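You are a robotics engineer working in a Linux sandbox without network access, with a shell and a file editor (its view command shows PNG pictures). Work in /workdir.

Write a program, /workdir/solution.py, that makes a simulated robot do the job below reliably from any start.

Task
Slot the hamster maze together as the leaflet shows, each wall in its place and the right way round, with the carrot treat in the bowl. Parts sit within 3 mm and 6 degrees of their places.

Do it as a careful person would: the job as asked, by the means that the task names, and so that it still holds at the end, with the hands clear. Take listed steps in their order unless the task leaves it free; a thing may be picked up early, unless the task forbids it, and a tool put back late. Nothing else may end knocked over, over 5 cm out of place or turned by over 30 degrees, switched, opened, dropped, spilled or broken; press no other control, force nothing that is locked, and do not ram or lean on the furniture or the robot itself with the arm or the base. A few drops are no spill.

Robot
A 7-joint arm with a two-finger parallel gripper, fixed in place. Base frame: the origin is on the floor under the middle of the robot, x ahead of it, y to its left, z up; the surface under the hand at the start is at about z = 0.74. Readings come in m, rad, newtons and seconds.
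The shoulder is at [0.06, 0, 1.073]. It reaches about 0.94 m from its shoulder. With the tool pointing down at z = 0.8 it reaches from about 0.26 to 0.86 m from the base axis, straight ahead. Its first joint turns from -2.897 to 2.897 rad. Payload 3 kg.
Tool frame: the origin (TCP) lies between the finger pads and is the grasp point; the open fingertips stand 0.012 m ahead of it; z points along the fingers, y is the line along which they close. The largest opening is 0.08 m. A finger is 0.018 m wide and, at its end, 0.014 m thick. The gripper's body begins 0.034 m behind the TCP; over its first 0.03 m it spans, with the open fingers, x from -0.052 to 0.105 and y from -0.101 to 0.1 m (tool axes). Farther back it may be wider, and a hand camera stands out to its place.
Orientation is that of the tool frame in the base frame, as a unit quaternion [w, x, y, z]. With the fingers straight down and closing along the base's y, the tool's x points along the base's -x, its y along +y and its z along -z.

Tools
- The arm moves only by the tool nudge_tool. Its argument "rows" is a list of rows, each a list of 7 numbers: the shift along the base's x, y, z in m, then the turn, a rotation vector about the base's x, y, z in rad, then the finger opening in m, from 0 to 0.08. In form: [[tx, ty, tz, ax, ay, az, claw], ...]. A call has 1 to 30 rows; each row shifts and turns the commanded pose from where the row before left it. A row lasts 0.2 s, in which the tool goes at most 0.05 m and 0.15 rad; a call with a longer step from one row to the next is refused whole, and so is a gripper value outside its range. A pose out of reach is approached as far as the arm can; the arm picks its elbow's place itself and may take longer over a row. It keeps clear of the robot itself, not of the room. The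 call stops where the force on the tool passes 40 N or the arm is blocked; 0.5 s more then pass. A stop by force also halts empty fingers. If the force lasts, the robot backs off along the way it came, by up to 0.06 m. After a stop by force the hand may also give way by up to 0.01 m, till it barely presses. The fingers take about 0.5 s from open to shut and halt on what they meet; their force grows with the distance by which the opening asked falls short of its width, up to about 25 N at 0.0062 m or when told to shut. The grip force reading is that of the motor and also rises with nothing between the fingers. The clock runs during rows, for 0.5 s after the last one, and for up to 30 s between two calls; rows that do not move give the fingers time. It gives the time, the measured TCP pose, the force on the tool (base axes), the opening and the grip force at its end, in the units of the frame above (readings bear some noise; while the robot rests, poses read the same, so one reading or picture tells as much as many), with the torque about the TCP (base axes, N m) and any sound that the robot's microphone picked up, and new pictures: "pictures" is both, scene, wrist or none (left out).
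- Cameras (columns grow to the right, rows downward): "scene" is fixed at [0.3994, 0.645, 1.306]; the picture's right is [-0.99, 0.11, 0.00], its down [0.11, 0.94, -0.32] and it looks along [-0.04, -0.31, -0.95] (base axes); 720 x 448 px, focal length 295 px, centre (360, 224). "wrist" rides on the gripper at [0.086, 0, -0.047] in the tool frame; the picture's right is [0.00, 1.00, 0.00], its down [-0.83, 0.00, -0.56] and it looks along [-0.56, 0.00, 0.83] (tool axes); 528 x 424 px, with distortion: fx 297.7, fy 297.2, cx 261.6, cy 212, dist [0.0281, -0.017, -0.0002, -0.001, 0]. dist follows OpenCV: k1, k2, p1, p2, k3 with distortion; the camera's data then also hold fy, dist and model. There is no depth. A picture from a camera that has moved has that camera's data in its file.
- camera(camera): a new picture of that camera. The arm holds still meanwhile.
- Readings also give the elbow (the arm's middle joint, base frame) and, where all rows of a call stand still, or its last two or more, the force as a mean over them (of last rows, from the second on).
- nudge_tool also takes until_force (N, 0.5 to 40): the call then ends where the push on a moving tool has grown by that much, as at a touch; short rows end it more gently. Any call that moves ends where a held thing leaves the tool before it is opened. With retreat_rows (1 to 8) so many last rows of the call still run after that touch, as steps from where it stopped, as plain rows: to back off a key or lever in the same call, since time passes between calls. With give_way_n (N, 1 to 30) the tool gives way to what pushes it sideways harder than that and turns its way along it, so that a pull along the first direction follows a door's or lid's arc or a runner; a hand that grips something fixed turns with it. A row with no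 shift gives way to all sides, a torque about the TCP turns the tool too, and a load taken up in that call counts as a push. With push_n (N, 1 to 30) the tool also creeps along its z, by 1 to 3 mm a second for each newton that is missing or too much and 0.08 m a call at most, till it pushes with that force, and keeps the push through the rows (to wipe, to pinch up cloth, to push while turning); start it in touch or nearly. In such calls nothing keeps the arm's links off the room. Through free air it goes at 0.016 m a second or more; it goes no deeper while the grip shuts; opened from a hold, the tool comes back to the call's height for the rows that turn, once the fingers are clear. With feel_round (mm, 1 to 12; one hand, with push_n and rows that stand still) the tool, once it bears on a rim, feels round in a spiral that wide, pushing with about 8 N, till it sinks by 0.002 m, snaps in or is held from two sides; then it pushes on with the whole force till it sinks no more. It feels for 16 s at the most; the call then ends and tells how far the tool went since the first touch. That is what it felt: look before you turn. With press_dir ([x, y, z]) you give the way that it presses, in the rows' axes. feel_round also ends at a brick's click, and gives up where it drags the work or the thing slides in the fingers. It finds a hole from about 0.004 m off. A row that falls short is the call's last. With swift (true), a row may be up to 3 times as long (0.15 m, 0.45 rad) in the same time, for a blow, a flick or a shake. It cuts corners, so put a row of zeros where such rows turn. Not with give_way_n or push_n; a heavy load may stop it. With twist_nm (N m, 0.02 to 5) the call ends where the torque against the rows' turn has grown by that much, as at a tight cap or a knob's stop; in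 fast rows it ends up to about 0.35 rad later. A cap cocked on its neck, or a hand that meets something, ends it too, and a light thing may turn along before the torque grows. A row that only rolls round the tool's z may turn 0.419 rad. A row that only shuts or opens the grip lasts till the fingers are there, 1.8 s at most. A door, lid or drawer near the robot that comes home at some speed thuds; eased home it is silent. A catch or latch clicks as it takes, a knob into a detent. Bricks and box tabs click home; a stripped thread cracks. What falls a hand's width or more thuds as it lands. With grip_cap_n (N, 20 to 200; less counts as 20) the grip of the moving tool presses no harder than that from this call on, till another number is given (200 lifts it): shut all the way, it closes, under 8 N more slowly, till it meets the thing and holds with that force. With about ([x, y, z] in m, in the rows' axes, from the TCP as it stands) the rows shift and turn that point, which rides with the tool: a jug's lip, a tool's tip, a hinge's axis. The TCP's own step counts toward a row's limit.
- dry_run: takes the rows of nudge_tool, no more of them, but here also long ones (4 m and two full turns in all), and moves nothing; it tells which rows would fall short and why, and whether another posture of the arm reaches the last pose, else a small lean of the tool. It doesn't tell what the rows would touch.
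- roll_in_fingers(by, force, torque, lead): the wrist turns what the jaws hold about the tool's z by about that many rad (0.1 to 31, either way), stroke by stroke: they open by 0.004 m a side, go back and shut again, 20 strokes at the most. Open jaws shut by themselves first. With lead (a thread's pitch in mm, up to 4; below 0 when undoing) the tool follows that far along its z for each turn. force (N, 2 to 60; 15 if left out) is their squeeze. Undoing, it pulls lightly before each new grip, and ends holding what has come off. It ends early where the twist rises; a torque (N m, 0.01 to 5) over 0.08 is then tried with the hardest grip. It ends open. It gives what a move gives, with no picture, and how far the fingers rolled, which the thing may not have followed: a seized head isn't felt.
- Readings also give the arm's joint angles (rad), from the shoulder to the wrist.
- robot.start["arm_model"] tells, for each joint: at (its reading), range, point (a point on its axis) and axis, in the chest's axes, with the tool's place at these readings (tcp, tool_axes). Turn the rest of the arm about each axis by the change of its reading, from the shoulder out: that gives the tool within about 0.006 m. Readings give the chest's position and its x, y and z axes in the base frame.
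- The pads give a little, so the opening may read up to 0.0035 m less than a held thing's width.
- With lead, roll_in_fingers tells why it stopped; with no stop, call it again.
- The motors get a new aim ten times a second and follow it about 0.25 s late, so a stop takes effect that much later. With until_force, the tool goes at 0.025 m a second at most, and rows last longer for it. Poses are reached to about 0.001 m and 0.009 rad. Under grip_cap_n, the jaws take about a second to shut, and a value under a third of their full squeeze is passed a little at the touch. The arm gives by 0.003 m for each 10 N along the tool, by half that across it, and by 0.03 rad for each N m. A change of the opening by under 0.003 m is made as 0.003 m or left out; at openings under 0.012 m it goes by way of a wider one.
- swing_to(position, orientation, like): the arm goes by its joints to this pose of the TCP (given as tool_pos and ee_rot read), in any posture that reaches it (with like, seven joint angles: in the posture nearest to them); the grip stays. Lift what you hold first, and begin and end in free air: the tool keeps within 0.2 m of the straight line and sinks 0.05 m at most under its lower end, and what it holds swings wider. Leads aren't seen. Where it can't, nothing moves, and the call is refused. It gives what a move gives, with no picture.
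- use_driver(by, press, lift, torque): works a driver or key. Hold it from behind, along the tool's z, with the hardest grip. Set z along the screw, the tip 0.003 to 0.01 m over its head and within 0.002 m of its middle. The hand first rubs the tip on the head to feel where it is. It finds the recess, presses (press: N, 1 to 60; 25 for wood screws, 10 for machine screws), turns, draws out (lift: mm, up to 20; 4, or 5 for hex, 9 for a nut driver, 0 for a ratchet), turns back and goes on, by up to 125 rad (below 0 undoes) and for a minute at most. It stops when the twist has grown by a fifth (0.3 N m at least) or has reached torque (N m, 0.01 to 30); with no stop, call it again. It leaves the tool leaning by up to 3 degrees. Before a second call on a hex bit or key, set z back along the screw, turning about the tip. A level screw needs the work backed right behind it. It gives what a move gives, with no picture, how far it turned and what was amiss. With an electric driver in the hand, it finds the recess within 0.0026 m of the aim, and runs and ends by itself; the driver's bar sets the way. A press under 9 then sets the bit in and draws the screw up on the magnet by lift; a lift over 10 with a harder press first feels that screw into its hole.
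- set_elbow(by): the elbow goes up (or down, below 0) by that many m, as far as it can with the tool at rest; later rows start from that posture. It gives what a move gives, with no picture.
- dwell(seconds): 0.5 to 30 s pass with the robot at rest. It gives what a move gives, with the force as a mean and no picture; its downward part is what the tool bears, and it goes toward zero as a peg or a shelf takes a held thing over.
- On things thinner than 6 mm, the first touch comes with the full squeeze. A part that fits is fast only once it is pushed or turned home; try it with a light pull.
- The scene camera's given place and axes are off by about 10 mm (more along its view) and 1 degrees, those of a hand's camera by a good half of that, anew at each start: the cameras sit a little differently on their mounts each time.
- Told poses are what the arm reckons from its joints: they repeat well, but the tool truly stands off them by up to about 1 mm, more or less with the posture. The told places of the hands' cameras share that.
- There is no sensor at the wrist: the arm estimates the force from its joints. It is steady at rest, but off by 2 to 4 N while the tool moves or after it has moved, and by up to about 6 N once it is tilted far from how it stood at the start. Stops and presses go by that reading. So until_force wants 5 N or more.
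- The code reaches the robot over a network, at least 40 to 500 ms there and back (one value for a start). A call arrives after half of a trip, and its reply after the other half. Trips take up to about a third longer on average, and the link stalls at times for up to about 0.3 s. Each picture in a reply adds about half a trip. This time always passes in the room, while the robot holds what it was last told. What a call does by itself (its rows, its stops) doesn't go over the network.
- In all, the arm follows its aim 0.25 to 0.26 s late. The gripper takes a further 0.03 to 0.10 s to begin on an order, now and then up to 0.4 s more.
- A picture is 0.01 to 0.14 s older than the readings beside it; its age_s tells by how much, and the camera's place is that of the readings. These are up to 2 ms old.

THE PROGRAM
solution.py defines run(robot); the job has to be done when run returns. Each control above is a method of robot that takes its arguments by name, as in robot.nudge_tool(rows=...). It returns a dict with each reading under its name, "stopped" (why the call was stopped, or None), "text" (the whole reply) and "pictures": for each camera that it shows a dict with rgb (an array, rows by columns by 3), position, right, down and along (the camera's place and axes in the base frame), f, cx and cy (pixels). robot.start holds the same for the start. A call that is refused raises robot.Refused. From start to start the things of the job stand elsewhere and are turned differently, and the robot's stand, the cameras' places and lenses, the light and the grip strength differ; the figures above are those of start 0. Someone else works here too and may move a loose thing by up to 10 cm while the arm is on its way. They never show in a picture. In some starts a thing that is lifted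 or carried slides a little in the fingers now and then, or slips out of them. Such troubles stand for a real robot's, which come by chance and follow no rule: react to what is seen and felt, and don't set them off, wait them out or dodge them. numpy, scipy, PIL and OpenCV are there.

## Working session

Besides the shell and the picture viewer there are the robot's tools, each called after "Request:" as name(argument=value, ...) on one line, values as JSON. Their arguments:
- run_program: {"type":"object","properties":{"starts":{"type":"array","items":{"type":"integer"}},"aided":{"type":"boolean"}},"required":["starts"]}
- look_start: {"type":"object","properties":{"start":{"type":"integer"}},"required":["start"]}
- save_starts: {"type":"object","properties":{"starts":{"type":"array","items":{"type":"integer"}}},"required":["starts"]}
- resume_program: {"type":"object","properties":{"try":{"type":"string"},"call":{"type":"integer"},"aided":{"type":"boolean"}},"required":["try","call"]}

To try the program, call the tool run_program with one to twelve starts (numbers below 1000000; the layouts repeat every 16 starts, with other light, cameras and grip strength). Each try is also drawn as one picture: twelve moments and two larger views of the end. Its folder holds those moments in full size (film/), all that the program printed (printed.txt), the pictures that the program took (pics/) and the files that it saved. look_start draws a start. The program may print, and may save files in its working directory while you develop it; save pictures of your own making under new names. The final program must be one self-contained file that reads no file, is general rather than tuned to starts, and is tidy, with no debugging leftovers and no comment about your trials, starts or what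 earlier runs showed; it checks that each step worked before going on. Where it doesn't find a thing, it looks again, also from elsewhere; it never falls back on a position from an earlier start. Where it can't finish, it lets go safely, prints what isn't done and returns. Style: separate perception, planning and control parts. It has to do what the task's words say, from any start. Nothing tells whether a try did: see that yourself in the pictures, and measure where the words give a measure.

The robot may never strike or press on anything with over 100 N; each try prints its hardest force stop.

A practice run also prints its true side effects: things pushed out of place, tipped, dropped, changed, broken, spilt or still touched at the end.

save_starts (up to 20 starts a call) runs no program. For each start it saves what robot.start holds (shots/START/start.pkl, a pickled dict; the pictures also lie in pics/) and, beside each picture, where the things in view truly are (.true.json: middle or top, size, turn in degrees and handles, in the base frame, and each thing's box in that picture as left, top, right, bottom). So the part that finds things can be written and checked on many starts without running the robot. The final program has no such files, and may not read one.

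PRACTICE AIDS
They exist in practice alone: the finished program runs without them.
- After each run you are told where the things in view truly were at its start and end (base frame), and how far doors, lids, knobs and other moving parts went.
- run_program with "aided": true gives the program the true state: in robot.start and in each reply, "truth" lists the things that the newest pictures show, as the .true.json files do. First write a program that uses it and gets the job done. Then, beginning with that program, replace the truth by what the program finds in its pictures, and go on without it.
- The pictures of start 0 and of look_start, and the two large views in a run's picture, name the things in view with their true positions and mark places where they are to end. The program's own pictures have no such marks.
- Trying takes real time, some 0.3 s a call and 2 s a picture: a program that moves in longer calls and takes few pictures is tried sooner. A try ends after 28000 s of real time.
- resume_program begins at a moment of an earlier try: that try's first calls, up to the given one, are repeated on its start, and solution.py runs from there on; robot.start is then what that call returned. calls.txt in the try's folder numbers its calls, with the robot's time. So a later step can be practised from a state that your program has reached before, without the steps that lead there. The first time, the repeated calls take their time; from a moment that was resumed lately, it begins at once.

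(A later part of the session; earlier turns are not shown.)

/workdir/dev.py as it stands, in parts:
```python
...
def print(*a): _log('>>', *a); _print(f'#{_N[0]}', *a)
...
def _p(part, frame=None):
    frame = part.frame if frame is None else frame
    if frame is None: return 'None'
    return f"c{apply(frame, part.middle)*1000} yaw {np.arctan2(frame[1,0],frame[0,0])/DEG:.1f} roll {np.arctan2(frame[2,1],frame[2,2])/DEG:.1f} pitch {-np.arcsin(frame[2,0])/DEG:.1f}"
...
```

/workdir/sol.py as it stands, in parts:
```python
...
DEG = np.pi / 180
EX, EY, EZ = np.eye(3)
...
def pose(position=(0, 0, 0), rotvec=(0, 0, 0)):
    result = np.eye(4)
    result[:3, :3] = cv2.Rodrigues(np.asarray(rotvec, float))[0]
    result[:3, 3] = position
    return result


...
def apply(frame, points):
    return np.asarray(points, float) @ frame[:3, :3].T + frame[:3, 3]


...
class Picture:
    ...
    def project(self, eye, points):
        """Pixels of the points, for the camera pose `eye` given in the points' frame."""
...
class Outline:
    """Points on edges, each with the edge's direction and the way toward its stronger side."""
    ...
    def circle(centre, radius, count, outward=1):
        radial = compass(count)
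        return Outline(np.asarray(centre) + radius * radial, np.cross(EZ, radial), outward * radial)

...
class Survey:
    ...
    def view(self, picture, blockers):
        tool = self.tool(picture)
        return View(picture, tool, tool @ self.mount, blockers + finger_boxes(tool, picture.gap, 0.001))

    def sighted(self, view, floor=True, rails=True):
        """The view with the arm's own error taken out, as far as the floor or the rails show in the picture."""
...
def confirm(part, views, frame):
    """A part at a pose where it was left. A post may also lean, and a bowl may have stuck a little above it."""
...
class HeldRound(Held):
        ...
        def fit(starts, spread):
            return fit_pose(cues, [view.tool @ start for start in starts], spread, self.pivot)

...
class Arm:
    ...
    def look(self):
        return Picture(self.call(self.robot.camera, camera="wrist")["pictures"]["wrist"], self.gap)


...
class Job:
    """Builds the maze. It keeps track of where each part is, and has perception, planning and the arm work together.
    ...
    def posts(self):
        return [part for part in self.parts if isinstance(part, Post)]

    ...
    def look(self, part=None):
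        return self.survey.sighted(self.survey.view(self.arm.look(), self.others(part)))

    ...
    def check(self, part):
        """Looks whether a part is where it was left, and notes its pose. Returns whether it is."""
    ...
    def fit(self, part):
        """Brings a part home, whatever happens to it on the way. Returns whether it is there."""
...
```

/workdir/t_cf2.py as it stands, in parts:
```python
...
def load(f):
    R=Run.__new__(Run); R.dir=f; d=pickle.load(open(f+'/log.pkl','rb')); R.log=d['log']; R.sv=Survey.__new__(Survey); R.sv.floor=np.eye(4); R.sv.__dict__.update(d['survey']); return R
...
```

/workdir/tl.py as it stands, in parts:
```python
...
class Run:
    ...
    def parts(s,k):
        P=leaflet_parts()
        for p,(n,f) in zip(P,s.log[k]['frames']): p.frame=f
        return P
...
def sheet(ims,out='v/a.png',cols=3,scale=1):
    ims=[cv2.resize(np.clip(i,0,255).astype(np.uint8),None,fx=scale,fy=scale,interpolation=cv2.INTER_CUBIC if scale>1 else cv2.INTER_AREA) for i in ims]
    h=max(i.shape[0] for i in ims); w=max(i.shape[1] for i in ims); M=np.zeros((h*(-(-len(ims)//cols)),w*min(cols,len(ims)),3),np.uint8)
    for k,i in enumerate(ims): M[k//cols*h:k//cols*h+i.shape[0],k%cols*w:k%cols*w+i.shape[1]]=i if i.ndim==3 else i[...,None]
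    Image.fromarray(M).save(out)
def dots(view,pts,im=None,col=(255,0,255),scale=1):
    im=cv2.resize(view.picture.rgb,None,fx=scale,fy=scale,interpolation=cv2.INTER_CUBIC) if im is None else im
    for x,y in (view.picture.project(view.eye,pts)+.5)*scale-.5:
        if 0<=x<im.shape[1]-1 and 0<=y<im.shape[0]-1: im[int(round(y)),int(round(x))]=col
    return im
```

```bash
cd /workdir; cat src/20_kit.py; ls runs/046_start168 runs/046_start168/pics | tail -30; tail -40 runs/046_start168/log.txt
```

```text
# ----------------------------------------------------------------------------------------------
# The kit and the hand
# ----------------------------------------------------------------------------------------------

TABLE_HEIGHT, TABLE_EDGE_Y = 0.74, -0.24
TABLE_Z, BOARD_Z, SEAT_Z, RAIL_Z = -0.025, -0.016, -0.012, -0.002
FLOOR_HALF = (0.141, 0.121)
BOARD_LOW, BOARD_HIGH = (-0.440, -0.179), (0.400, 0.151)
GROOVE_Y = (-0.079, -0.019, 0.041, 0.101)
GROOVE_HALF = (0.1333, 0.0022)
RAIL_SIDES = (0.0022, 0.0082)
BOWL_SEAT, BOWL_SEAT_RADIUS = (0.090, -0.049), 0.0153
POST_HOLES, POST_HOLE_RADIUS = {"green": (-0.126, -0.109), "red": (0.090, -0.109)}, 0.0042

MOUNT = np.array([[0, -0.8270, -0.5622, 0.0858],
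                  [1, 0, 0, 0],
                  [0, -0.5622, 0.8270, -0.0478],
                  [0, 0, 0, 1]])
FINGERTIP, FINGER_HALF, WIDE_OPEN, LOOSE = 0.012, 0.009, 0.079, 0.009


def finger_boxes(tool, gap, margin=0.0):
    """The fingers, which widen from their pads toward the hand."""
    boxes = []
    for side in (-1, 1):
        for outer, half_width, back, front in ((0.015, FINGER_HALF, -0.008, FINGERTIP), (0.021, 0.0105, -0.018, -0.008),
                                               (0.028, 0.0105, -0.045, -0.018)):
            boxes.append(Box.between((-half_width - margin, side * (gap / 2 - margin), back - margin),
                                     (half_width + margin, side * (gap / 2 + outer + margin), front + margin), tool))
    return boxes


THICKNESS, DOOR_HALF = 0.004, 0.02
BOWL_RADIUS, BOWL_BORE, BOWL_FOOT, BOWL_HEIGHT = 0.017, 0.0138, 0.015, 0.027
CARROT_SIDE = 0.015
POST_HEIGHT, POST_RADIUS, POST_HEAD_RADIUS, POST_HEAD_SPAN = 0.121, 0.004, 0.008, (0.100, 0.112)
POST_HEAD_Z, POST_NECK_Z = np.mean(POST_HEAD_SPAN), 0.0897

# Each paint as the logarithms of red to green and of blue to green.
PAINTS = {"blue": (-0.74, 0.51), "green": (-0.72, -0.67), "brown": (0.29, -0.66), "yellow": (0.35, -2.1),
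          "white": (0.07, -0.13), "pink": (0.5, 0.02), "red": (1.6, -0.3)}
SHAFT_HUE = (0.4, -0.65)


@dataclass(frozen=True)
class WallShape:
    """A wall's own frame: origin in the middle of its lower edge, x along it, z up."""
    half: float
    height: float
    slots: tuple
    slot_span: tuple
    bays: tuple
    door_height: float
    rail_half: float


LONG = WallShape(half=0.133, height=0.082, slots=(-0.12, -0.06, 0.0, 0.06, 0.12), slot_span=(0.042, 0.082),
                 bays=(-0.09, -0.03, 0.03, 0.09), door_height=0.050, rail_half=0.125)
CROSS = WallShape(half=0.103, height=0.070, slots=(-0.09, -0.03, 0.03, 0.09), slot_span=(0.0, 0.030),
                  bays=(-0.06, 0.0, 0.06), door_height=0.038, rail_half=0.100)
RACKS = {LONG: [pose((-0.303, y, BOARD_Z)) for y in (-0.039, 0.011, 0.061, 0.111)],
         CROSS: [pose((x, 0.016, BOARD_Z), 90 * DEG * EZ) for x in (0.185, 0.230, 0.275, 0.320, 0.365)]}
POST_STANDS = [pose((x, -0.109, BOARD_Z)) for x in (-0.360, -0.300)]


class Part:
    """A loose part. All its poses are in the board frame.

    `home` is where it belongs and `entry` how far it travels down into that place. `frame` is where it was last
    seen, or None while it is lost, and `rest` the place in a rack or stand that it came from. `middle` is a point
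    in its own frame. Fingers that hold it are at most about `width` and at least `least_gap` apart, and it may
    slide down in them by about `sag`. `aims` are the offsets (mm along and across the jaws) at which it is offered
    to its place, one after the other.
    """

    entry, sag = -SEAT_Z, 0.003
    aims = (0, 0), (0, 0), (0, 0.7), (0, -0.7), (1, 0), (-1, 0)

    def __init__(self, name, home):
        self.name, self.home = name, home
        self.frame = self.rest = None


class Bowl(Part):
    width, least_gap, middle = 2 * BOWL_RADIUS, 0.017, EZ * BOWL_HEIGHT / 2

    def boxes(self, frame):
        return [Box.between((-BOWL_FOOT, -BOWL_FOOT, 0), (BOWL_FOOT, BOWL_FOOT, BOWL_HEIGHT),
                            frame @ pose(rotvec=turn * EZ)) for turn in (0, 45 * DEG)]


class Carrot(Part):
    width, least_gap, middle, entry = CARROT_SIDE, 0.0075, np.zeros(3), 0.006

    def boxes(self, frame):
        return [Box(frame, np.full(3, CARROT_SIDE / 2))]


class Post(Part):
    width, least_gap, middle, sag = 2 * POST_HEAD_RADIUS, 0.004, EZ * POST_HEIGHT / 2, 0.018
    aims = (0, 0), (1.2, 0), (-1.2, 0), (2.2, 0), (0.6, 0.9), (0.6, -0.9), (-2.2, 0), (3.3, 0), (-3.3, 0)

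    def __init__(self, colour):
        super().__init__(f"{colour} post", pose((*POST_HOLES[colour], SEAT_Z)))
        self.colour = colour

    def boxes(self, frame):
        neck = POST_HEAD_SPAN[0]
        return [Box.between((-r, -r, low), (r, r, high), frame)
                for r, low, high in ((POST_RADIUS, 0, neck), (POST_HEAD_RADIUS, neck, POST_HEIGHT))]


class Wall(Part):
    width, least_gap, sag = THICKNESS, 0.002, 0.04

    def __init__(self, colour, shape, line, doors=()):
        """`line` counts the grooves from the posts' side, or the long walls' slots from the left."""
        home = (pose((0, GROOVE_Y[line], SEAT_Z)) if shape is LONG else
                pose((LONG.slots[line], np.mean(GROOVE_Y), 0), 90 * DEG * EZ))
        super().__init__(f"{colour} {'long' if shape is LONG else 'cross'} wall", home)
        self.colour, self.shape, self.middle = colour, shape, EZ * shape.height / 2
        self.entry = -SEAT_Z if shape is LONG else SEAT_Z + LONG.height
        self.doors = np.array([bay in doors for bay in range(len(shape.bays))])
        self.symmetric = np.array_equal(self.doors, self.doors[::-1])

    def boxes(self, frame):
        return [wall_box(self.shape, frame)]

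    def in_doorway(self, points, margin=0.0):
        beside = np.abs(points[..., :1] - np.array(self.shape.bays)[self.doors])
        return np.any(beside < DOOR_HALF + margin, axis=-1) & (points[..., 2] < self.shape.door_height + margin)


def wall_box(shape, frame, margin=0.0):
    return Box.between((-shape.half - margin, -THICKNESS / 2 - margin, 0),
                       (shape.half + margin, THICKNESS / 2 + margin, shape.height + margin), frame)


def leaflet_parts():
    """The parts in the order of the leaflet's steps 2 to 7."""
    return [Bowl("bowl", pose((*BOWL_SEAT, SEAT_Z))),
            Carrot("carrot", pose((*BOWL_SEAT, SEAT_Z + BOWL_HEIGHT + 0.002))),
            Wall("blue", LONG, 2, (0, 2)), Wall("brown", LONG, 3),
            Wall("green", LONG, 0, (0,)), Wall("yellow", LONG, 1, (1, 3)),
            Wall("white", CROSS, 2, (0, 2)), Wall("red", CROSS, 1, (0, 1, 2)), Wall("brown", CROSS, 0),
            Wall("brown", CROSS, 4), Wall("pink", CROSS, 3, (1, 2)),
            Post("red"), Post("green")]


def fixed_boxes():
    """The table, the board, the maze floor, the racks' rails and the posts' stands."""
    boxes = [Box.between((-0.7, TABLE_EDGE_Y, -0.1), (0.7, 0.5, TABLE_Z)),
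             Box.between((*BOARD_LOW, -0.1), (*BOARD_HIGH, BOARD_Z)),
             Box.between((-FLOOR_HALF[0], -FLOOR_HALF[1], -0.1), (*FLOOR_HALF, 0))]
    across, height = RAIL_SIDES[1], RAIL_Z - BOARD_Z
    boxes += [Box.between((-shape.rail_half, -across, 0), (shape.rail_half, across, height), frame)
              for shape, frames in RACKS.items() for frame in frames]
    return boxes + [Box.between((-0.010, -0.010, 0), (0.010, 0.010, height), frame) for frame in POST_STANDS]


def ground_level(point):
    if np.all(np.abs(point[:2]) < FLOOR_HALF):
        return 0.0
    return BOARD_Z if np.all((point[:2] > BOARD_LOW) & (point[:2] < BOARD_HIGH)) else TABLE_Z


def on_table(point):
    return abs(point[0]) < 0.6 and TABLE_EDGE_Y - 0.02 < point[1] < 0.25


def tilt(frame):
    return np.arccos(np.clip(frame[2, 2], -1, 1))


329_wrist.json
329_wrist.png
331_wrist.json
331_wrist.png
333_wrist.json
333_wrist.png
339_wrist.json
339_wrist.png
341_wrist.json
341_wrist.png
343_wrist.json
343_wrist.png
351_wrist.json
351_wrist.png
353_wrist.json
353_wrist.png
355_wrist.json
355_wrist.png
359_wrist.json
359_wrist.png
362_wrist.json
362_wrist.png
365_wrist.json
365_wrist.png
367_wrist.json
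367_wrist.png
373_wrist.json
373_wrist.png
375_wrist.json
375_wrist.png
   #292 nudge t497 at[  89.7 -109.7   92.8] off[-0.3  0.5 -0.7] [0.1 0.1 0.1] F[ 1.2 -0.2 -0.1] gap 8.0 q3 0.31 w-0.2,0.6 
   #293 nudge t500 at[  90.3 -109.3   76.7] off[0.2 1.  5.2] [0.1 0.1 0.1] F[ 0.6 -0.6  0.9] gap 8.0 q3 0.30 w-0.2,0.6 TOUCH
  rises [0.2 0.2]
   #294 nudge t501 at[  90.2 -109.3   76.6] off[-0.1 -0.1 -0.1] [0. 0. 0.] F[ 0.2 -1.2  0.3] gap 25.0 q3 0.30 w-0.2,0.6 
   #295 nudge t503 at[  89.9 -110.2  116.8] off[-0.4 -1.   0.1] [ 0.1 -0.  -0.1] F[ 0.5 -2.  -1. ] gap 25.0 q3 0.33 w-0.2,0.7 
   #296 nudge t505 at[  54.4 -100.7  145.6] off[-0.2 -0.9 -0.1] [ 0.3  0.2 -0.1] F[1.6 0.1 0.4] gap 25.0 q3 0.20 w-0.6,0.6 
   #298 nudge t508 at[ 125.  -100.4  145.7] off[-0.4 -0.8 -0.1] [ 0.3 -0.3 -0.1] F[-0.7 -2.5 -1. ] gap 25.0 q3 0.39 w0.1,1.0 
 confirm pic103 red post 0.63 c[  89.9 -105.7   48.7] yaw 90.0 roll -0.1 pitch 3.6 
   #300 nudge t514 at[  90.4 -109.5  134.1] off[ 0.4 -0.5  0.1] [ 0.1  0.1 -0.2] F[ 1.3  0.4 -1.5] gap 40.0 q3 0.57 w-0.3,0.7 
   #302 nudge t516 at[  89.3 -109.    94.5] off[-0.2 -0.9  0.4] [ 0.   0.1 -0.1] F[ 0.6 -0.4  1.1] gap 40.0 q3 0.52 w-0.4,0.7 
   #303 nudge t518 at[  89.3 -108.9   94.7] off[-0.2 -0.7  0.6] [ 0.1  0.1 -0.1] F[0.8 0.1 0.6] gap 15.0 q3 0.52 w-0.4,0.7 
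   #304 nudge t519 at[  89.3 -108.9   94.7] off[-0.2 -0.7  0.6] [ 0.1  0.1 -0.1] F[ 0.9 -0.4  0.2] gap 25.0 q3 0.52 w-0.4,0.7 
   #305 nudge t520 at[  89.  -109.1  134.6] off[-0.4 -1.   0.5] [ 0.1  0.1 -0.2] F[ 1.2 -0.9 -0.2] gap 25.0 q3 0.57 w-0.3,0.7 
   #306 nudge t523 at[  81.9 -145.1  145.7] off[ 0.4 -0.5 -0. ] [0.2 0.1 0.1] F[ 2.7  0.9 -0.8] gap 25.0 q3 0.83 w0.1,0.2 
   #307 set_e t524 at[  81.1 -145.5  146.2] off[-0.4 -0.9  0.5] [0.2 0.1 0.1] F[ 3.6  1.1 -1.4] gap 25.0 q3 0.37 w0.4,0.3  out of reach, approached as far as the arm can: row 1
   #309 nudge t527 at[ 79.9 -74.8 146. ] off[ 0.  -1.   0.2] [ 0.3  0.1 -0.1] F[ 0.  -1.8  1.5] gap 25.0 q3 0.15 w-0.2,1.2 
 confirm pic106 red post 0.70 c[  90.2 -109.4   48.9] yaw 90.0 roll -0.1 pitch 0.0 
== green post (call 310)
 take c[-360.  -109.    44.5] yaw 0.0 roll 0.0 pitch -0.0 hold [ 0.   0.  89.7] lean -0 
   #311 nudge t534 at[-359.7 -109.8  116.1] off[ 0.3 -0.8  0.4] [ 0.2  0.1 -0.2] F[ 1.5 -1.8  0.1] gap 32.0 q3 0.33 w-0.2,0.6 
   #313 nudge t535 at[-358.9 -110.3  104. ] off[ 0.6 -0.6  0.3] [ 0.2  0.1 -0.2] F[ 2.2 -1.2  0.5] gap 32.0 q3 0.33 w-0.2,0.6 
   #314 nudge t537 at[-359.1 -110.6   73.8] off[ 0.4 -0.9  0.1] [ 0.2  0.1 -0.2] F[ 0.4 -1.8  0.3] gap 32.0 q3 0.30 w-0.2,0.5 
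   #315 nudge t538 at[-359.  -110.5   73.8] off[ 0.5 -0.8  0.1] [ 0.2  0.1 -0.2] F[ 0.7 -1.4 -0. ] gap 8.0 q3 0.30 w-0.2,0.5 
   #317 nudge t539 at[-359.  -110.5   88.9] off[ 0.5 -0.9  0.2] [ 0.   0.2 -0.2] F[ 2.  -0.8 -1.8] gap 8.0 q3 0.32 w-0.2,0.6 
   #318 nudge t545 at[-125.4 -111.1  118.8] off[ 0.6 -1.1  0.7] [ 0.2 -0.4 -0.2] F[-0.7 -2.4 -0.7] gap 8.0 q3 0.11 w-0.0,0.6 
  sight c[-125.2 -110.    89.3] yaw 89.8 roll -0.3 pitch -0.2 
   #320 nudge t547 at[-126.4 -109.4   93.8] off[ 0.3 -0.4  0.6] [ 0.  -0.3  0. ] F[-0.3 -1.  -1.5] gap 7.7 q3 0.11 w-0.1,0.5 
  sight c[-126.4 -108.7   64.3] yaw 90.2 roll 0.1 pitch 0.2 
   #322 nudge t549 at[-126.  -110.4   93.9] off[ 0.3 -1.   0.5] [-0.2 -0.2 -0.2] F[ 0.1 -0.3 -2. ] gap 7.7 q3 0.11 w-0.1,0.5 
  sight c[-125.8 -109.4   64.4] yaw 89.7 roll 0.1 pitch 0.2 
   #324 nudge t550 at[-126.6 -109.6   93.7] off[-0.1 -0.6  0.2] [ 0.  -0.5  0. ] F[ 0.2 -1.2 -1. ] gap 7.7 q3 0.11 w-0.1,0.5 
   #325 nudge t553 at[-126.4 -109.1   78.1] off[ 0.1 -0.1  5. ] [ 0.  -0.5  0. ] F[ 0.8 -1.1  2.1] gap 7.7 q3 0.07 w-0.1,0.5 TOUCH
  rises [0. 0.]
   #326 nudge t554 at[-126.3 -109.2   78. ] off[ 0.1 -0.1 -0.1] [-0.1  0.1  0. ] F[ 0.8 -1.1  1.8] gap 24.8 q3 0.07 w-0.1,0.5 
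   #327 nudge t556 at[-125.7 -110.1  118.1] off[ 0.7 -1.  -0. ] [-0.1  0.1  0. ] F[ 0.9 -0.8 -0. ] gap 24.8 q3 0.08 w-0.0,0.6 
   #328 nudge t558 at[-160.9 -100.   145.8] off[ 0.5 -0.1  0.1] [ 0.1  0.4 -0.2] F[ 0.3 -2.1  1.3] gap 24.8 q3 0.04 w-0.5,0.7 
   #330 nudge t561 at[ -89.7 -100.4  145.5] off[ 0.9 -0.8 -0.2] [ 0.2  0.4 -0. ] F[1.5 0.6 0.3] gap 24.8 q3 0.13 w0.4,0.8 
 confirm pic113 green post 0.63 c[-125.5 -109.    48.7] yaw 90.0 roll 0.5 pitch 0.1 
   #332 nudge t565 at[  0.6 -31.5 224.1] off[ 0.6 -1.2 -0.3] [ 0.   0.2 -0.2] F[-1.1 -0.4 -0. ] gap 24.8 q3 0.02 w-0.1,1.2 
>> The maze is complete.
```

```bash
cd /workdir; cat tl.py | head -60; cat t_cf2.py; grep -n "def confirm" -A32 src/40_parts.py; grep -n "def at_home" -B22 -A25 src/*.py
```

```text
import pickle,json,glob,time,sys,numpy as np
from sol import *
from PIL import Image
np.set_printoptions(precision=2,suppress=True,linewidth=170)
LAY={0:(-127,-614,-45),1:(-127,-714,-45),2:(-127,-564,-90),3:(-177,-664,-45),4:(-277,-664,-45),5:(-227,-664,-45),6:(-227,-664,-45),7:(-177,-664,-45),8:(-227,-664,-45),9:(-127,-614,-45),10:(-177,-614,-45),11:(-127,-614,-45),12:(-127,-664,-45),13:(-77,-614,-90),14:(-227,-614,-45),15:(-127,-614,-45)}
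def trueboard(i):
    x,y,a=LAY[i%16]; return pose((0,0,.765),a*DEG*EZ)@pose((-x*MM,-y*MM,0))
def err(T,ref=np.eye(4)):
    d,r=difference(inverse(ref)@T,np.eye(4)); return np.r_[d*1000,r/DEG]
class Run:
    def __init__(s,name):
        s.dir=glob.glob(f'/workdir/runs/{name}*')[0]; d=pickle.load(open(s.dir+'/log.pkl','rb')); s.log=d['log']
        s.sv=Survey.__new__(Survey); s.sv.floor=np.eye(4); s.sv.__dict__.update(d['survey']); s.start=int(s.dir.split('start')[-1].split('_')[0])
    def pic(s,k):
        e=s.log[k]; p=dict(list(e['pictures'].values())[0]); p['rgb']=cv2.imdecode(p['rgb'],1); return Picture(p,e['gap'])
    def parts(s,k):
        P=leaflet_parts()
        for p,(n,f) in zip(P,s.log[k]['frames']): p.frame=f
        return P
    def view(s,k,but=None):
        P=s.parts(k)
        if k>4: s.sv.board=s.log[k].get('board',s.sv.board); s.sv.floor=s.log[k]['floor']
        return s.sv.view(s.pic(k),[b for i,p in enumerate(P) if p.frame is not None and i!=but for b in p.boxes(p.frame)])
    def truth(s,k,name):
        return [dict(t,c=apply(inverse(s.sv.board),t['centre'])*1000) for t in s.log[k]['truth'] or [] if name in t['name']]
def sheet(ims,out='v/a.png',cols=3,scale=1):
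    ims=[cv2.resize(np.clip(i,0,255).astype(np.uint8),None,fx=scale,fy=scale,interpolation=cv2.INTER_CUBIC if scale>1 else cv2.INTER_AREA) for i in ims]
    h=max(i.shape[0] for i in ims); w=max(i.shape[1] for i in ims); M=np.zeros((h*(-(-len(ims)//cols)),w*min(cols,len(ims)),3),np.uint8)
    for k,i in enumerate(ims): M[k//cols*h:k//cols*h+i.shape[0],k%cols*w:k%cols*w+i.shape[1]]=i if i.ndim==3 else i[...,None]
    Image.fromarray(M).save(out)
def dots(view,pts,im=None,col=(255,0,255),scale=1):
    im=cv2.resize(view.picture.rgb,None,fx=scale,fy=scale,interpolation=cv2.INTER_CUBIC) if im is None else im
    for x,y in (view.picture.project(view.eye,pts)+.5)*scale-.5:
        if 0<=x<im.shape[1]-1 and 0<=y<im.shape[0]-1: im[int(round(y)),int(round(x))]=col
    return im
from tl import *
import re
def load(f):
    R=Run.__new__(Run); R.dir=f; d=pickle.load(open(f+'/log.pkl','rb')); R.log=d['log']; R.sv=Survey.__new__(Survey); R.sv.floor=np.eye(4); R.sv.__dict__.update(d['survey']); return R
if __name__=='__main__':
  for f in sorted(glob.glob('runs/021_start*')):
    txt=open(f+'/log.txt').read(); ms=list(re.finditer(r'confirm pic(\d+) (red|green) post (\S+) c\[(.*?)\]',txt))
    if not ms: continue
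    R=load(f)
    for m in ms:
        k=int(m.group(1)); i=11 if m.group(2)=='red' else 12; part=R.parts(k)[i]
        views=[R.sv.sighted(R.view(j,i)) for j in (k-1,k)]; cues=cues_of(part,views); frame=part.home
        leaning=[frame@pose(rotvec=l*DEG) for l in grid(np.arange(-4,4.1,.5),np.arange(-4,4.1,.5),[0])]
        out=[]
        for zs in ([0],range(4,14,2)):
            st=likeliest(cues,leaning,np.outer(zs,MM*EZ),4)
            fr,sh=fit_pose(cues,st,(.0005,.0005,.0005 if zs==[0] else .004,.03,.03,0),np.zeros(3))
            out.append(f"{sh:.2f} {(apply(fr,part.middle)-apply(frame,part.middle))*1000}")
        print(f[-3:],m.group(2)[0],m.group(3),m.group(4)[-6:],'|',*out)
267:def confirm(part, views, frame):
268-    """A part at a pose where it was left. A post may also lean, and a bowl may have stuck a little above it."""
269-    cues = cues_of(part, views)
270-    if isinstance(part, Wall):
271-        return fit_pose(cues, [frame], (0.001, 0.0005, 0.0003, 0.02, 0.002, 0.002), np.zeros(3), (2, 2))
272-    step, rises, play = (0.5, [0], 0.0005) if isinstance(part, Post) else (1, range(0, 14, 2), 0.003)
273-    leaning = [frame @ pose(rotvec=lean * step * DEG) for lean in grid(*[np.arange(-4 / step, 4.1 / step)] * 2, [0])]
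274-    starts = [frame] + likeliest(cues, leaning, np.outer(rises, MM * EZ), 4)
275-    return fit_pose(cues, starts, (play, play, play, 0.03, 0.03, 0), np.zeros(3))
276-
277-
278-def carrot_in_bowl(carrot, view, bowl):
279-    """Whether enough orange shows in the mouth of the bowl."""
280-    mouth = np.vstack([Outline.circle(BOWL_HEIGHT * EZ, radius, count).points
281-                       for radius, count in ((0.003, 6), (0.007, 14), (0.011, 22))])
282-    pixels = view.picture.project(view.eye, apply(bowl, mouth))
283-    return sample(colour_mask(carrot, view.picture.rgb).astype(np.float32), pixels[None]).mean() > 0.1
284-
285-
286-def face_points(frame, eye, xs, zs):
287-    """Points on the face of a wall that is turned to the camera."""
288-    side = np.sign(apply(inverse(frame), eye[:3, 3])[1]) * (THICKNESS / 2 + 1e-4)
289-    return apply(frame, np.stack(np.meshgrid(xs, side, zs), axis=-1).reshape(-1, 3))
290-
291-
292-def wall_colour(view, shape, frame):
293-    xs = np.add.outer(shape.bays, (-0.015, -0.005, 0.005, 0.015)).ravel()
294-    points = face_points(frame, view.eye, xs, shape.height - np.array([0.008, 0.013]))
295-    return hues(np.median(view.colours(points), axis=0))
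296-
297-
298-def right_way_round(wall, view, frame):
299-    """The wall's pose, or that pose turned end for end, whichever puts its doorways where they show."""
src/50_plan.py-190-                [(yaw + skew, abs(skew) / 15) for yaw in range(0, 360, 90) for skew in (0, 7, -7, 18, -18)])
src/50_plan.py-191-        for lean in np.array([0, 15, -15, 23, -23, 32, -32, 45, -45]) * DEG:
src/50_plan.py-192-            z = fingertip + 0.012 * np.cos(lean) + 0.009 * abs(np.sin(lean))
src/50_plan.py-193-            for yaw, cost in yaws:
src/50_plan.py-194-                hold = pose(rotvec=yaw * DEG * EZ) @ tool_down((0, -0.008 * np.sin(lean), z), 0, lean)
src/50_plan.py-195-                found.append((cost + abs(lean) / (25 * DEG), hold))
src/50_plan.py-196-    return found
src/50_plan.py-197-
src/50_plan.py-198-
src/50_plan.py-199-def homes(part, floor):
src/50_plan.py-200-    """The poses in which a part is at home."""
src/50_plan.py-201-    if isinstance(part, Wall):
src/50_plan.py-202-        turns = (0, 180) if part.symmetric else (0,)
src/50_plan.py-203-    else:
src/50_plan.py-204-        turns = range(0, 360, 90 if isinstance(part, Carrot) else 15)
src/50_plan.py-205-    return [floor @ part.home @ pose(rotvec=turn * DEG * EZ) for turn in turns]
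src/50_plan.py-206-
src/50_plan.py-207-
src/50_plan.py-208-def nearest_home(part, floor):
src/50_plan.py-209-    return min(homes(part, floor), key=lambda home: np.linalg.norm(difference(home, part.frame)[1]))
src/50_plan.py-210-
src/50_plan.py-211-
src/50_plan.py:212:def at_home(part, floor):
src/50_plan.py-213-    home = nearest_home(part, floor)
src/50_plan.py-214-    shift = apply(part.frame, part.middle) - apply(home, part.middle)
src/50_plan.py-215-    if isinstance(part, Wall):
src/50_plan.py-216-        return above_home(part, floor) and shift[2] < 0.0022 and abs(part.frame[2, 0]) < DEG
src/50_plan.py-217-    return np.linalg.norm(shift) < 0.002 and tilt(part.frame) < 5 * DEG
src/50_plan.py-218-
src/50_plan.py-219-
src/50_plan.py-220-def above_home(part, floor):
src/50_plan.py-221-    """Whether a wall or a post has entered its place, though it may lean or not be right down."""
src/50_plan.py-222-    feet = np.outer((-1, 1), part.shape.half * EX) if isinstance(part, Wall) else np.zeros((1, 3))
src/50_plan.py-223-    offsets = apply(inverse(nearest_home(part, floor)) @ part.frame, feet) - feet
src/50_plan.py-224-    return (np.abs(offsets[:, :2]).max() < 0.004 and offsets[:, 2].max() < part.entry - 0.001
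src/50_plan.py-225-            and tilt(part.frame) < 10 * DEG)
src/50_plan.py-226-
src/50_plan.py-227-
src/50_plan.py-228-def slot_at(frame):
src/50_plan.py-229-    """The rack slot that a wall at this pose stands in, turned the wall's way, or None."""
src/50_plan.py-230-    for slot, turn in product(RACKS[LONG] + RACKS[CROSS], (0, np.pi)):
src/50_plan.py-231-        slot = slot @ pose(rotvec=turn * EZ)
src/50_plan.py-232-        (along, across, up), (roll, pitch, yaw) = difference(inverse(slot) @ frame, np.eye(4))
src/50_plan.py-233-        upright = abs(roll) < 8 * DEG and max(abs(pitch), abs(yaw)) < DEG
src/50_plan.py-234-        if upright and abs(along) < 0.06 and max(abs(across), abs(up)) < 0.003:
src/50_plan.py-235-            return slot
src/50_plan.py-236-    return None
src/50_plan.py-237-
```

```bash
cd /workdir; ls runs/046_start168/; cat runs/046_start168/calls.txt | tail -50 | cut -c1-200
```

```text
calls.txt
film
film.png
log.pkl
log.txt
pics
printed.txt
solution.py
283 484.1 s nudge_tool
284 484.2 s camera
285 485.5 s nudge_tool
286 491.8 s nudge_tool
287 491.9 s camera
288 494.0 s nudge_tool
289 494.1 s camera
290 495.4 s nudge_tool
291 495.5 s camera
292 496.8 s nudge_tool
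293 499.9 s nudge_tool
294 500.9 s nudge_tool
295 502.6 s nudge_tool
296 504.8 s nudge_tool
297 504.9 s camera
298 507.6 s nudge_tool
299 507.8 s camera
300 513.8 s nudge_tool
301 513.9 s camera
302 516.5 s nudge_tool
303 517.5 s nudge_tool
304 518.6 s nudge_tool
305 520.4 s nudge_tool
306 522.7 s nudge_tool
307 524.3 s set_elbow
308 524.4 s camera
309 527.1 s nudge_tool
310 527.2 s camera
311 533.7 s nudge_tool
312 533.8 s camera
313 534.8 s nudge_tool
314 536.8 s nudge_tool
315 537.9 s nudge_tool
316 538.0 s camera
317 539.3 s nudge_tool
318 545.1 s nudge_tool
319 545.2 s camera
320 547.4 s nudge_tool
321 547.5 s camera
322 548.8 s nudge_tool
323 548.9 s camera
324 550.3 s nudge_tool
325 553.1 s nudge_tool
326 554.1 s nudge_tool
327 555.7 s nudge_tool
328 558.0 s nudge_tool
329 558.1 s camera
330 560.9 s nudge_tool
331 561.0 s camera
332 565.2 s nudge_tool
```

```bash
cd /workdir; cat > t_lean.py <<'E'
from t_cf2 import *
R=load('runs/046_start168'); print(len(R.log))
ims=[]
for k in range(102,len(R.log)):
    part=R.parts(k)[11]; v=R.view(k,11)
    try: v=R.sv.sighted(v)
    except Exception as e: print(e)
    home=R.log[k]['floor']@part.home
    pts=apply(home,np.outer(np.linspace(0,.121,12),EZ))
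    px=v.picture.project(v.eye,pts)
    print(k,px[0],px[-1])
    im=dots(v,pts); lean=home@pose(rotvec=-3.6*DEG*EX)
    im=dots(v,apply(lean,np.outer(np.linspace(0,.121,12),EZ)),im,col=(0,255,255))
    ims.append(im)
sheet(ims,cols=4,scale=.8)
E
python t_lean.py
```

```text
114
102 [296.08 139.27] [223.42 239.63]
103 [240.87 139.68] [322.66 239.8 ]
104 [267.49 159.42] [271.92 294.83]
105 [296.11 138.32] [222.08 236.74]
106 [237.98 139.48] [318.28 238.81]
107 [-10000. -10000.] [-10000. -10000.]
108 [-10000. -10000.] [-10000. -10000.]
109 [-51.72 171.63] [-344.9   332.02]
110 [-94.6  188.04] [-533.04  414.29]
111 [-90.68 191.57] [-515.44  417.78]
112 [ 68.77 110.61] [-94.26 164.47]
113 [-151.28  192.37] [-564.84  463.14]
```

View /workdir/v/a.png

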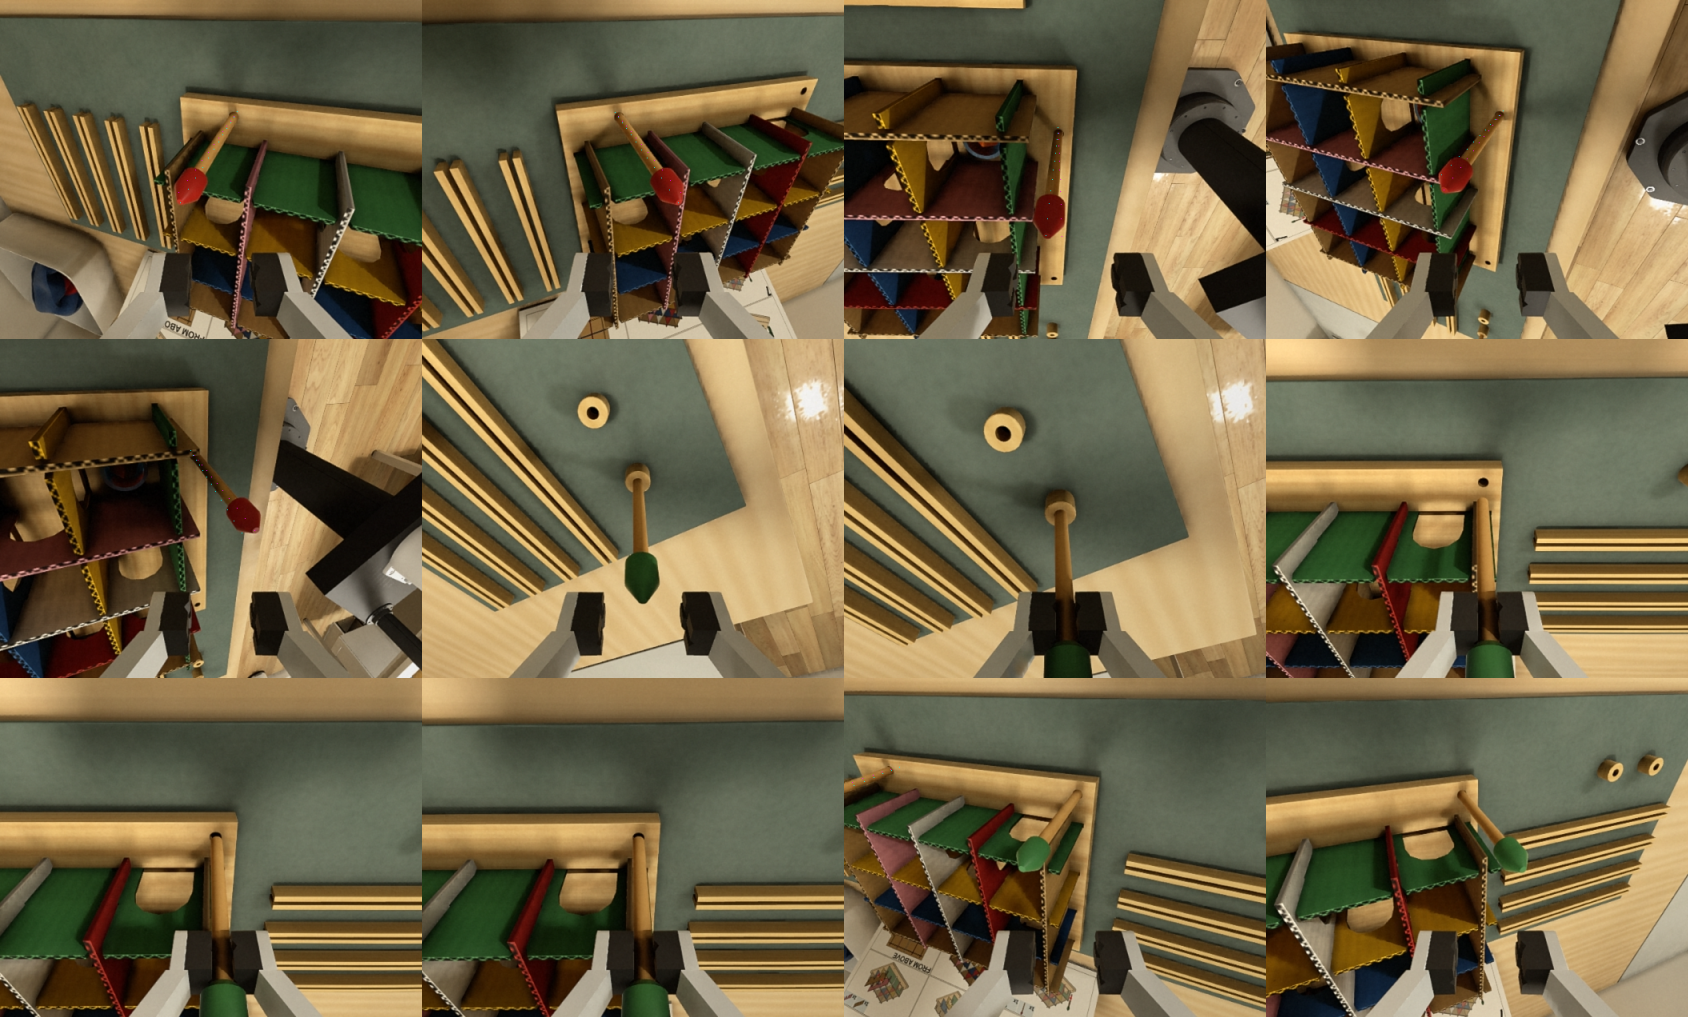

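```bash
cd /workdir; cat > t_lean.py <<'E'
from t_cf2 import *
R=load('runs/046_start168')
ims=[]
for k in (102,103,105,106):
    part=R.parts(k)[11]; v=R.sv.sighted(R.view(k,11))
    home=R.log[k]['floor']@part.home
    S=4
    im=cv2.resize(v.picture.rgb,None,fx=S,fy=S,interpolation=cv2.INTER_CUBIC).copy()
    for fr,col in ((home,(255,255,0)),(home@pose(rotvec=-3.6*DEG*EX),(0,255,255))):
        pts=np.vstack([Outline.circle(z*EZ,.008,40).points for z in (.100,.112)]+[[0,0,.121]])
        for x,y in (v.picture.project(v.eye,apply(fr,pts))+.5)*S-.5: cv2.circle(im,(int(round(x)),int(round(y))),1,col,-1)
    c=((v.picture.project(v.eye,apply(home,.08*EZ)[None])[0]+.5)*S).astype(int)
    ims.append(im[max(0,c[1]-280):c[1]+280,max(0,c[0]-220):c[0]+220])
sheet(ims,cols=4)
E
python t_lean.py; ls runs/046_start168/film
```

```text
00_0s.png
01_28s.png
02_56s.png
03_85s.png
04_114s.png
05_144s.png
06_194s.png
07_241s.png
08_304s.png
09_376s.png
10_466s.png
11_565s.png
```

View /workdir/v/a.png

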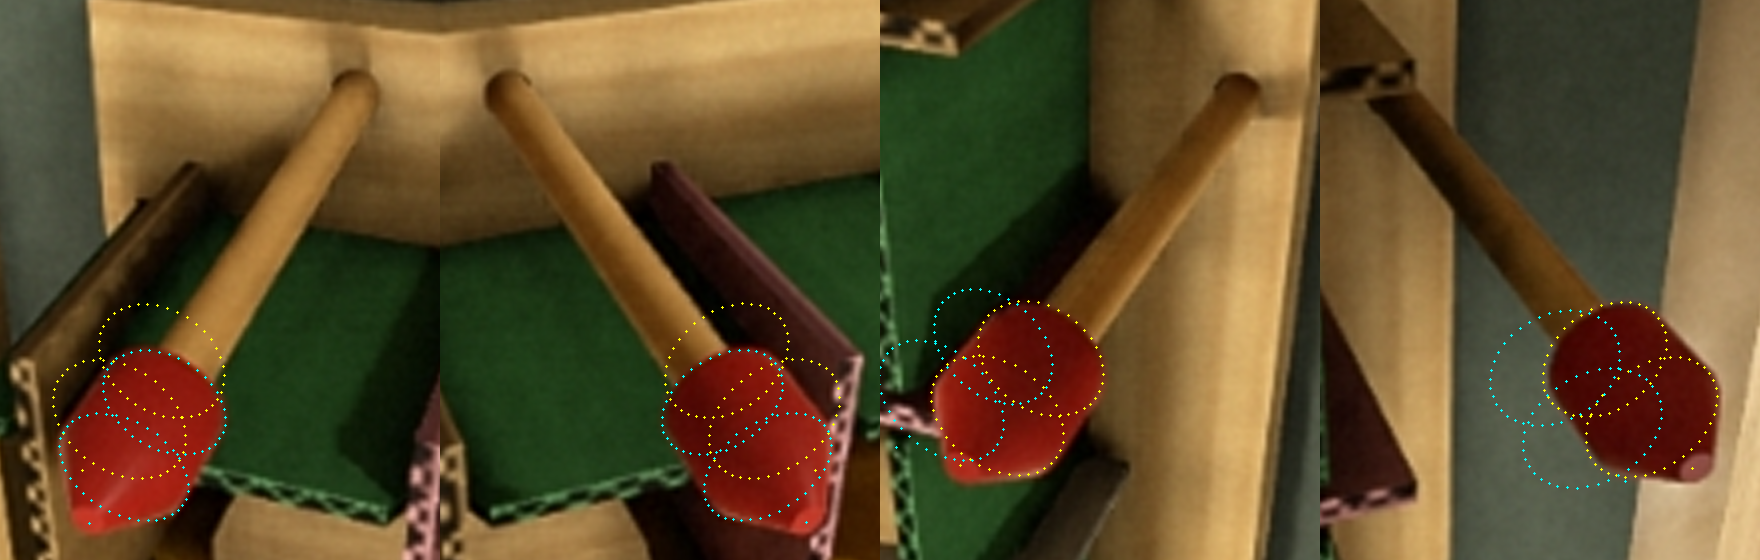

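```bash
cd /workdir; cat mkres.py; cat d_one.py; cat d1.py; cat dev.py; cat build.sh; tail -5 runs/046_start168/printed.txt
```

```text
"""mkres.py TRY CALL [extra.py]: dev build that resumes from a logged state."""
import sys,pickle,base64,glob,os
os.system('./build.sh dev')
d=glob.glob(f'runs/{sys.argv[1]}')[0]; call=int(sys.argv[2]); L=pickle.load(open(d+'/log.pkl','rb'))
st=L['state'][call]
import numpy as np
import re
before=None; txt=open(d+'/log.txt').read(); txt=txt[:txt.index(f'#{max(n for n in map(int,re.findall(r"#(\d+) ",txt)) if n<=call)} ')]
if 'wall' in txt[txt.rindex('== '):].split('\n')[0] and ' take' in txt[txt.rindex('== '):]:
    ks=[int(k) for k in re.findall(r'overview pics (\d+) (\d+)',txt[:txt.rindex(' take')])[-1]]
    n=int(re.search(r'#(\d+) ',txt[txt.rindex(' take'):]).group(1))
    before=dict(logs=[L['log'][k] for k in ks],frames=L['state'][n-1]['frames']); print('before',ks)
blob=base64.b64encode(pickle.dumps(dict(before=before,call=call,survey={**L['survey'],'board':st.get('board',L['survey']['board']),'floor':np.eye(4) if st.get('floor') is None else st['floor']},frames=st['frames'],start=L['start']))).decode()
s=open('solution.py').read()+f"\n_RESUME = {blob!r}\n"
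for f in sys.argv[3:]: s+=open(f).read()
open('solution.py','w').write(s); print(os.path.basename(d),[int(x[2]) for x in st['frames']])

def _few(self):
    self.prepare()
    for part in [p for p in self.parts if p not in self.done][:COUNT]:
        ok = self.fit(part); print('fit', part.name, ok, _truth(part))
        if not ok: break
        self.done.append(part)
Job.build = _few
COUNT=2


# ---- development log (not part of the final program)
import pickle as _pickle, time as _time, base64 as _b64, traceback as _tb
np.set_printoptions(precision=1, suppress=True, linewidth=190)
_BEFORE = [None]; _LAST = [0]; _STATE = {}; _RESUME = None; _LOG = []; _JOB = [None]; _N = [0]; _TXT = []; _TRUTH = {}; _SUM = []
_print = print
def _log(*a): _TXT.append(' '.join(str(x) for x in a))
def print(*a): _log('>>', *a); _print(f'#{_N[0]}', *a)
def _r(T, ref=None):
    d, r = difference(T, np.eye(4) if ref is None else ref); return f"{d*1000} {r/DEG}"
def _truth(part):
    arm = _JOB[0].arm; reply = arm.robot.last
    c = [t for t in reply.get('truth') or [] if all(w in t['name'] for w in part.name.split()) and 'centre' in t]
    if not c or part.frame is None: return ''
    ref = apply(part.frame, part.middle)
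    t = min(c, key=lambda t: np.linalg.norm(apply(inverse(arm.frame), t['centre']) - ref))
    return f"TRUE c{apply(inverse(arm.frame), t['centre'])*1000} yaw {t['yaw']-np.arctan2(arm.frame[1,0],arm.frame[0,0])/DEG:.0f} tilt {t['tilt']} z{(np.array(t['foot_top_z'])-.765)*1000}"
def _p(part, frame=None):
    frame = part.frame if frame is None else frame
    if frame is None: return 'None'
    return f"c{apply(frame, part.middle)*1000} yaw {np.arctan2(frame[1,0],frame[0,0])/DEG:.1f} roll {np.arctan2(frame[2,1],frame[2,2])/DEG:.1f} pitch {-np.arcsin(frame[2,0])/DEG:.1f}"
class _Robot:
    def __init__(self, robot):
        self._r = robot; self.start = robot.start; self.last = {}; self.Refused = robot.Refused
        if _RESUME: self.start = {**_pickle.loads(_b64.b64decode(_RESUME))['start'], **robot.start}
    def __getattr__(self, name):
        f = getattr(self._r, name)
        def call(**k):
            job = _JOB[0]
            _STATE[_N[0]] = dict(frames=[(p.frame, p.rest, p in job.done) for p in job.parts], held=job.held is not None, floor=job.survey and job.survey.floor, before=_BEFORE[0], board=job.arm.frame)
            rep = f(**k); _N[0] += 1
            if name == 'camera':
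                self.last = rep
                d = {c: {**p, 'rgb': cv2.imencode('.png', np.asarray(p['rgb'], np.uint8))[1]} for c, p in rep['pictures'].items()}
                _LOG.append(dict(n=_N[0], pictures=d, truth=rep.get('truth'), gap=job.arm.gap, held=job.held and (job.held.part.name, job.held.in_hand), frames=[(p.name, p.frame) for p in job.parts], floor=job.survey and job.survey.floor, board=job.arm.frame))
                _LAST[0] = len(_LOG) - 1
            elif name != 'dry_run':
                A = job.arm; T = inverse(A.frame) @ tool_pose(rep)
                extra = [l[:100] for l in rep['text'].split('\n') if 'sound' in l or 'hear' in l or 'reach' in l]
                _log(f"   #{_N[0]} {name[:5]} t{rep['clock']:.0f} at{T[:3,3]*1000} off{_r(T, A.aim)} F{A.frame[:3,:3].T@rep['contact_force']} gap {rep['finger_gap']*1000:.1f} q3 {rep['joint angles'][2]:.2f} w{rep['joint angles'][4]:.1f},{rep['joint angles'][5]:.1f}", ('TOUCH' if 'changed by as much' in (rep['stopped'] or '') else (rep['stopped'] or '').replace('stopped in ','')[:45]), *extra)
            return rep
        return call
def _wrap(cls, name, after=None, before=None):
    f = cls[name] if isinstance(cls, dict) else getattr(cls, name)
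    def g(self, *a, **k):
        if before: before(self, *a, **k)
        r = f(self, *a, **k)
        if after: after(self, r, *a, **k)
        return r
    if isinstance(cls, dict): cls[name] = g
    else: setattr(cls, name, g)
def _after_measure(self, r, view): _log(f"  pic{len(_LOG)-1} measure {r} slid {_r(self.in_hand, self.gripped)}")
_wrap(HeldRound, 'measure', _after_measure); _wrap(HeldWall, 'measure', _after_measure)
_wrap(Job, 'sight_load', lambda self, r: _log('  sight', _p(self.held.part), _truth(self.held.part)))
def _before_fit(self, part): _log(f'== {part.name} (call {_N[0]})'); _SUM.append(_N[0])
_wrap(Job, 'overview', lambda self, r, *a: _log(f' overview pics {len(_LOG)-2} {len(_LOG)-1}'))
_wrap(Job, 'fit', before=_before_fit)
_wrap(Job, 'take', before=lambda self, part, hold: _log(f" take {_p(part)} hold {hold[:3,3]*1000} lean {np.arcsin(-hold[2,0])/DEG:.0f}", _truth(part)))
_wrap(Job, 'find', lambda self, r, part: _log(f" found pic{len(_LOG)-1} {_p(part)}", _truth(part)))
_wrap(globals(), 'confirm', lambda part, r, *a: _log(f" confirm pic{len(_LOG)-1} {part.name} {r[1]:.2f} {_p(part, r[0])}", _truth(part)))
for _f in ('locate_bowl', 'locate_carrot', 'locate_post'):
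    _wrap(globals(), _f, lambda part, r, *a: _log(f" locate pic{len(_LOG)-1} {r[1]:.2f} {_p(part, r[0])}"))
_wrap(globals(), 'carrot_in_bowl', lambda part, r, *a: _log(f" carrot in bowl pic{len(_LOG)-1} {r}", _truth(part)))
_wrap(Job, 'find_maze_floor', lambda self, r: _log('board', _r(self.survey.board), 'quality', round(self.survey.quality, 2), 'mount', _r(self.survey.mount, MOUNT)))
_wrap(Job, 'read_rack', lambda self, r, shape: _log('rack', [(w.colour, np.round(w.frame[:2, 3] * 1000, 1).tolist(), round(np.arctan2(w.frame[1,0], w.frame[0,0]) / DEG)) for w in self.walls(shape)]))
def _init(self, r, robot):
    _JOB[0] = self
    if _RESUME:
        st = _pickle.loads(_b64.b64decode(_RESUME)); _N[0] = st['call']
        self.survey = Survey.__new__(Survey); self.survey.__dict__.update(st['survey']); self.set_board(self.survey.board)
        for p, (f, rest, d) in zip(self.parts, st['frames']):
            p.frame, p.rest = f, rest
            if d: self.done.append(p)
        self.prepare = lambda: None
        if st.get('before'):
            k = next(k for k, p in enumerate(self.parts) if p not in self.done); w = self.parts[k]; w.rest = st['before']['frames'][k][0]
            pics = [Picture({**l['pictures']['wrist'], 'rgb': cv2.imdecode(l['pictures']['wrist']['rgb'], 1)}, l['gap']) for l in st['before']['logs']]
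            self.before = {w.shape: [self.survey.view(p, self.others(w)) for p in pics]}
_wrap(Job, '__init__', _init)
_wrap(Survey, 'slid_to', lambda self, r, views, last, o: r is last or _log(' ' + o.__name__[:5], 'moved', _r(r)))
_wrap(globals(), 'place_in_slot', lambda views, r, *a: _log(f" in slot pic{len(_LOG)-1} {r[:3,3]*1000}"))
_wrap(Job, 'rises', lambda self, r, goal: _log('  rises', r * 1000))
_wrap(Job, 'press_home', lambda self, r, wall: _log(' pressed', _p(wall)))
_wrap(Job, 'rack', before=lambda self: _log(' rack'))
_run = run
def run(robot):
    t0 = _time.time()
    try: _run(_Robot(robot))
    except Exception: print(_tb.format_exc()[-700:])
    finally:
        sv = _JOB[0].survey
        _pickle.dump(dict(start={k: _JOB[0].start[k] for k in ('arm_model', 'chest position')}, log=_LOG, state=_STATE, survey=sv and dict(board=sv.board, mount=sv.mount, edge_bias=sv.edge_bias)), open('log.pkl', 'wb'))
        open('log.txt', 'w').write('\n'.join(_TXT) + '\n')
        _print('calls', np.diff(_SUM + [_N[0]]).tolist(), 'pics', len(_LOG), 'real', round(_time.time() - t0))
_wrap(Job, 'rake', lambda self, r, part, plan: _log(' raked', _p(part)), before=lambda self, part, plan: _log(' rake', _p(part)))
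_wrap(globals(), 'search_wall', lambda w, r, *a: _log(f' search pic{len(_LOG)-1} {_p(w, r)}'))
_wrap(globals(), 'locate_wall', lambda w, r, *a: _log(f' locate pic{len(_LOG)-1} {r[1]:.2f} {_p(w, r[0])}'))
_wrap(Job, 'pinch', before=lambda self, wall, tool, o, hold: _log(' pinch', _p(wall), _truth(wall), f"hold{hold[:3,3]*1000} roll {np.arccos(-tool[2,2])/DEG:.0f}"))
_wrap(Job, 'lay_on_trestle', before=lambda self, wall, t, h, w, p: _log(' trestle', _r(t), f"hold{h[:3,3]*1000} width {w*1000:.0f} tilt {np.arccos(min(1,abs(h[1,2])))/DEG:.0f} to {_p(wall, p)}"))
_wrap(globals(), 'way_up', lambda t, r, *a: r.any() and _log(' aside', r * 1000))
_wrap(Job, 'shove', before=lambda self, wall, a, b, end: _log(' shove', _p(wall), 'to', _p(wall, end), 'tool', _r(a)))
#!/bin/sh
cd /workdir; cat src/[0-9]*.py > sol.py; cp sol.py solution.py
[ "$1" = dev ] && cat dev.py >> solution.py
python -c "import solution"
#332 The maze is complete.
calls [29, 25, 31, 21, 17, 21, 22, 22, 23, 18, 22, 33, 22] pics 114 real 795
```

```bash
cd /workdir; cat > d_w.py <<'E'

def _watch(self):
    red, green = self.posts()
    arm = self.arm
    for k in range(8):
        view = self.look(red)
        frame, share = confirm(red, [view], red.home)
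        print('watch', round(arm.reply['clock']), round(share, 2), _p(red, frame))
        arm.reply = arm.robot.dwell(seconds=5)
    print('green', self.fit(green))
    self.check(red); print('red', _p(red))
Job.build = _watch
E
python mkres.py 046_start168 310 d_w.py
```

```text
046_start168 [1, 1, 1, 1, 1, 1, 1, 1, 1, 1, 1, 1, 0]
```

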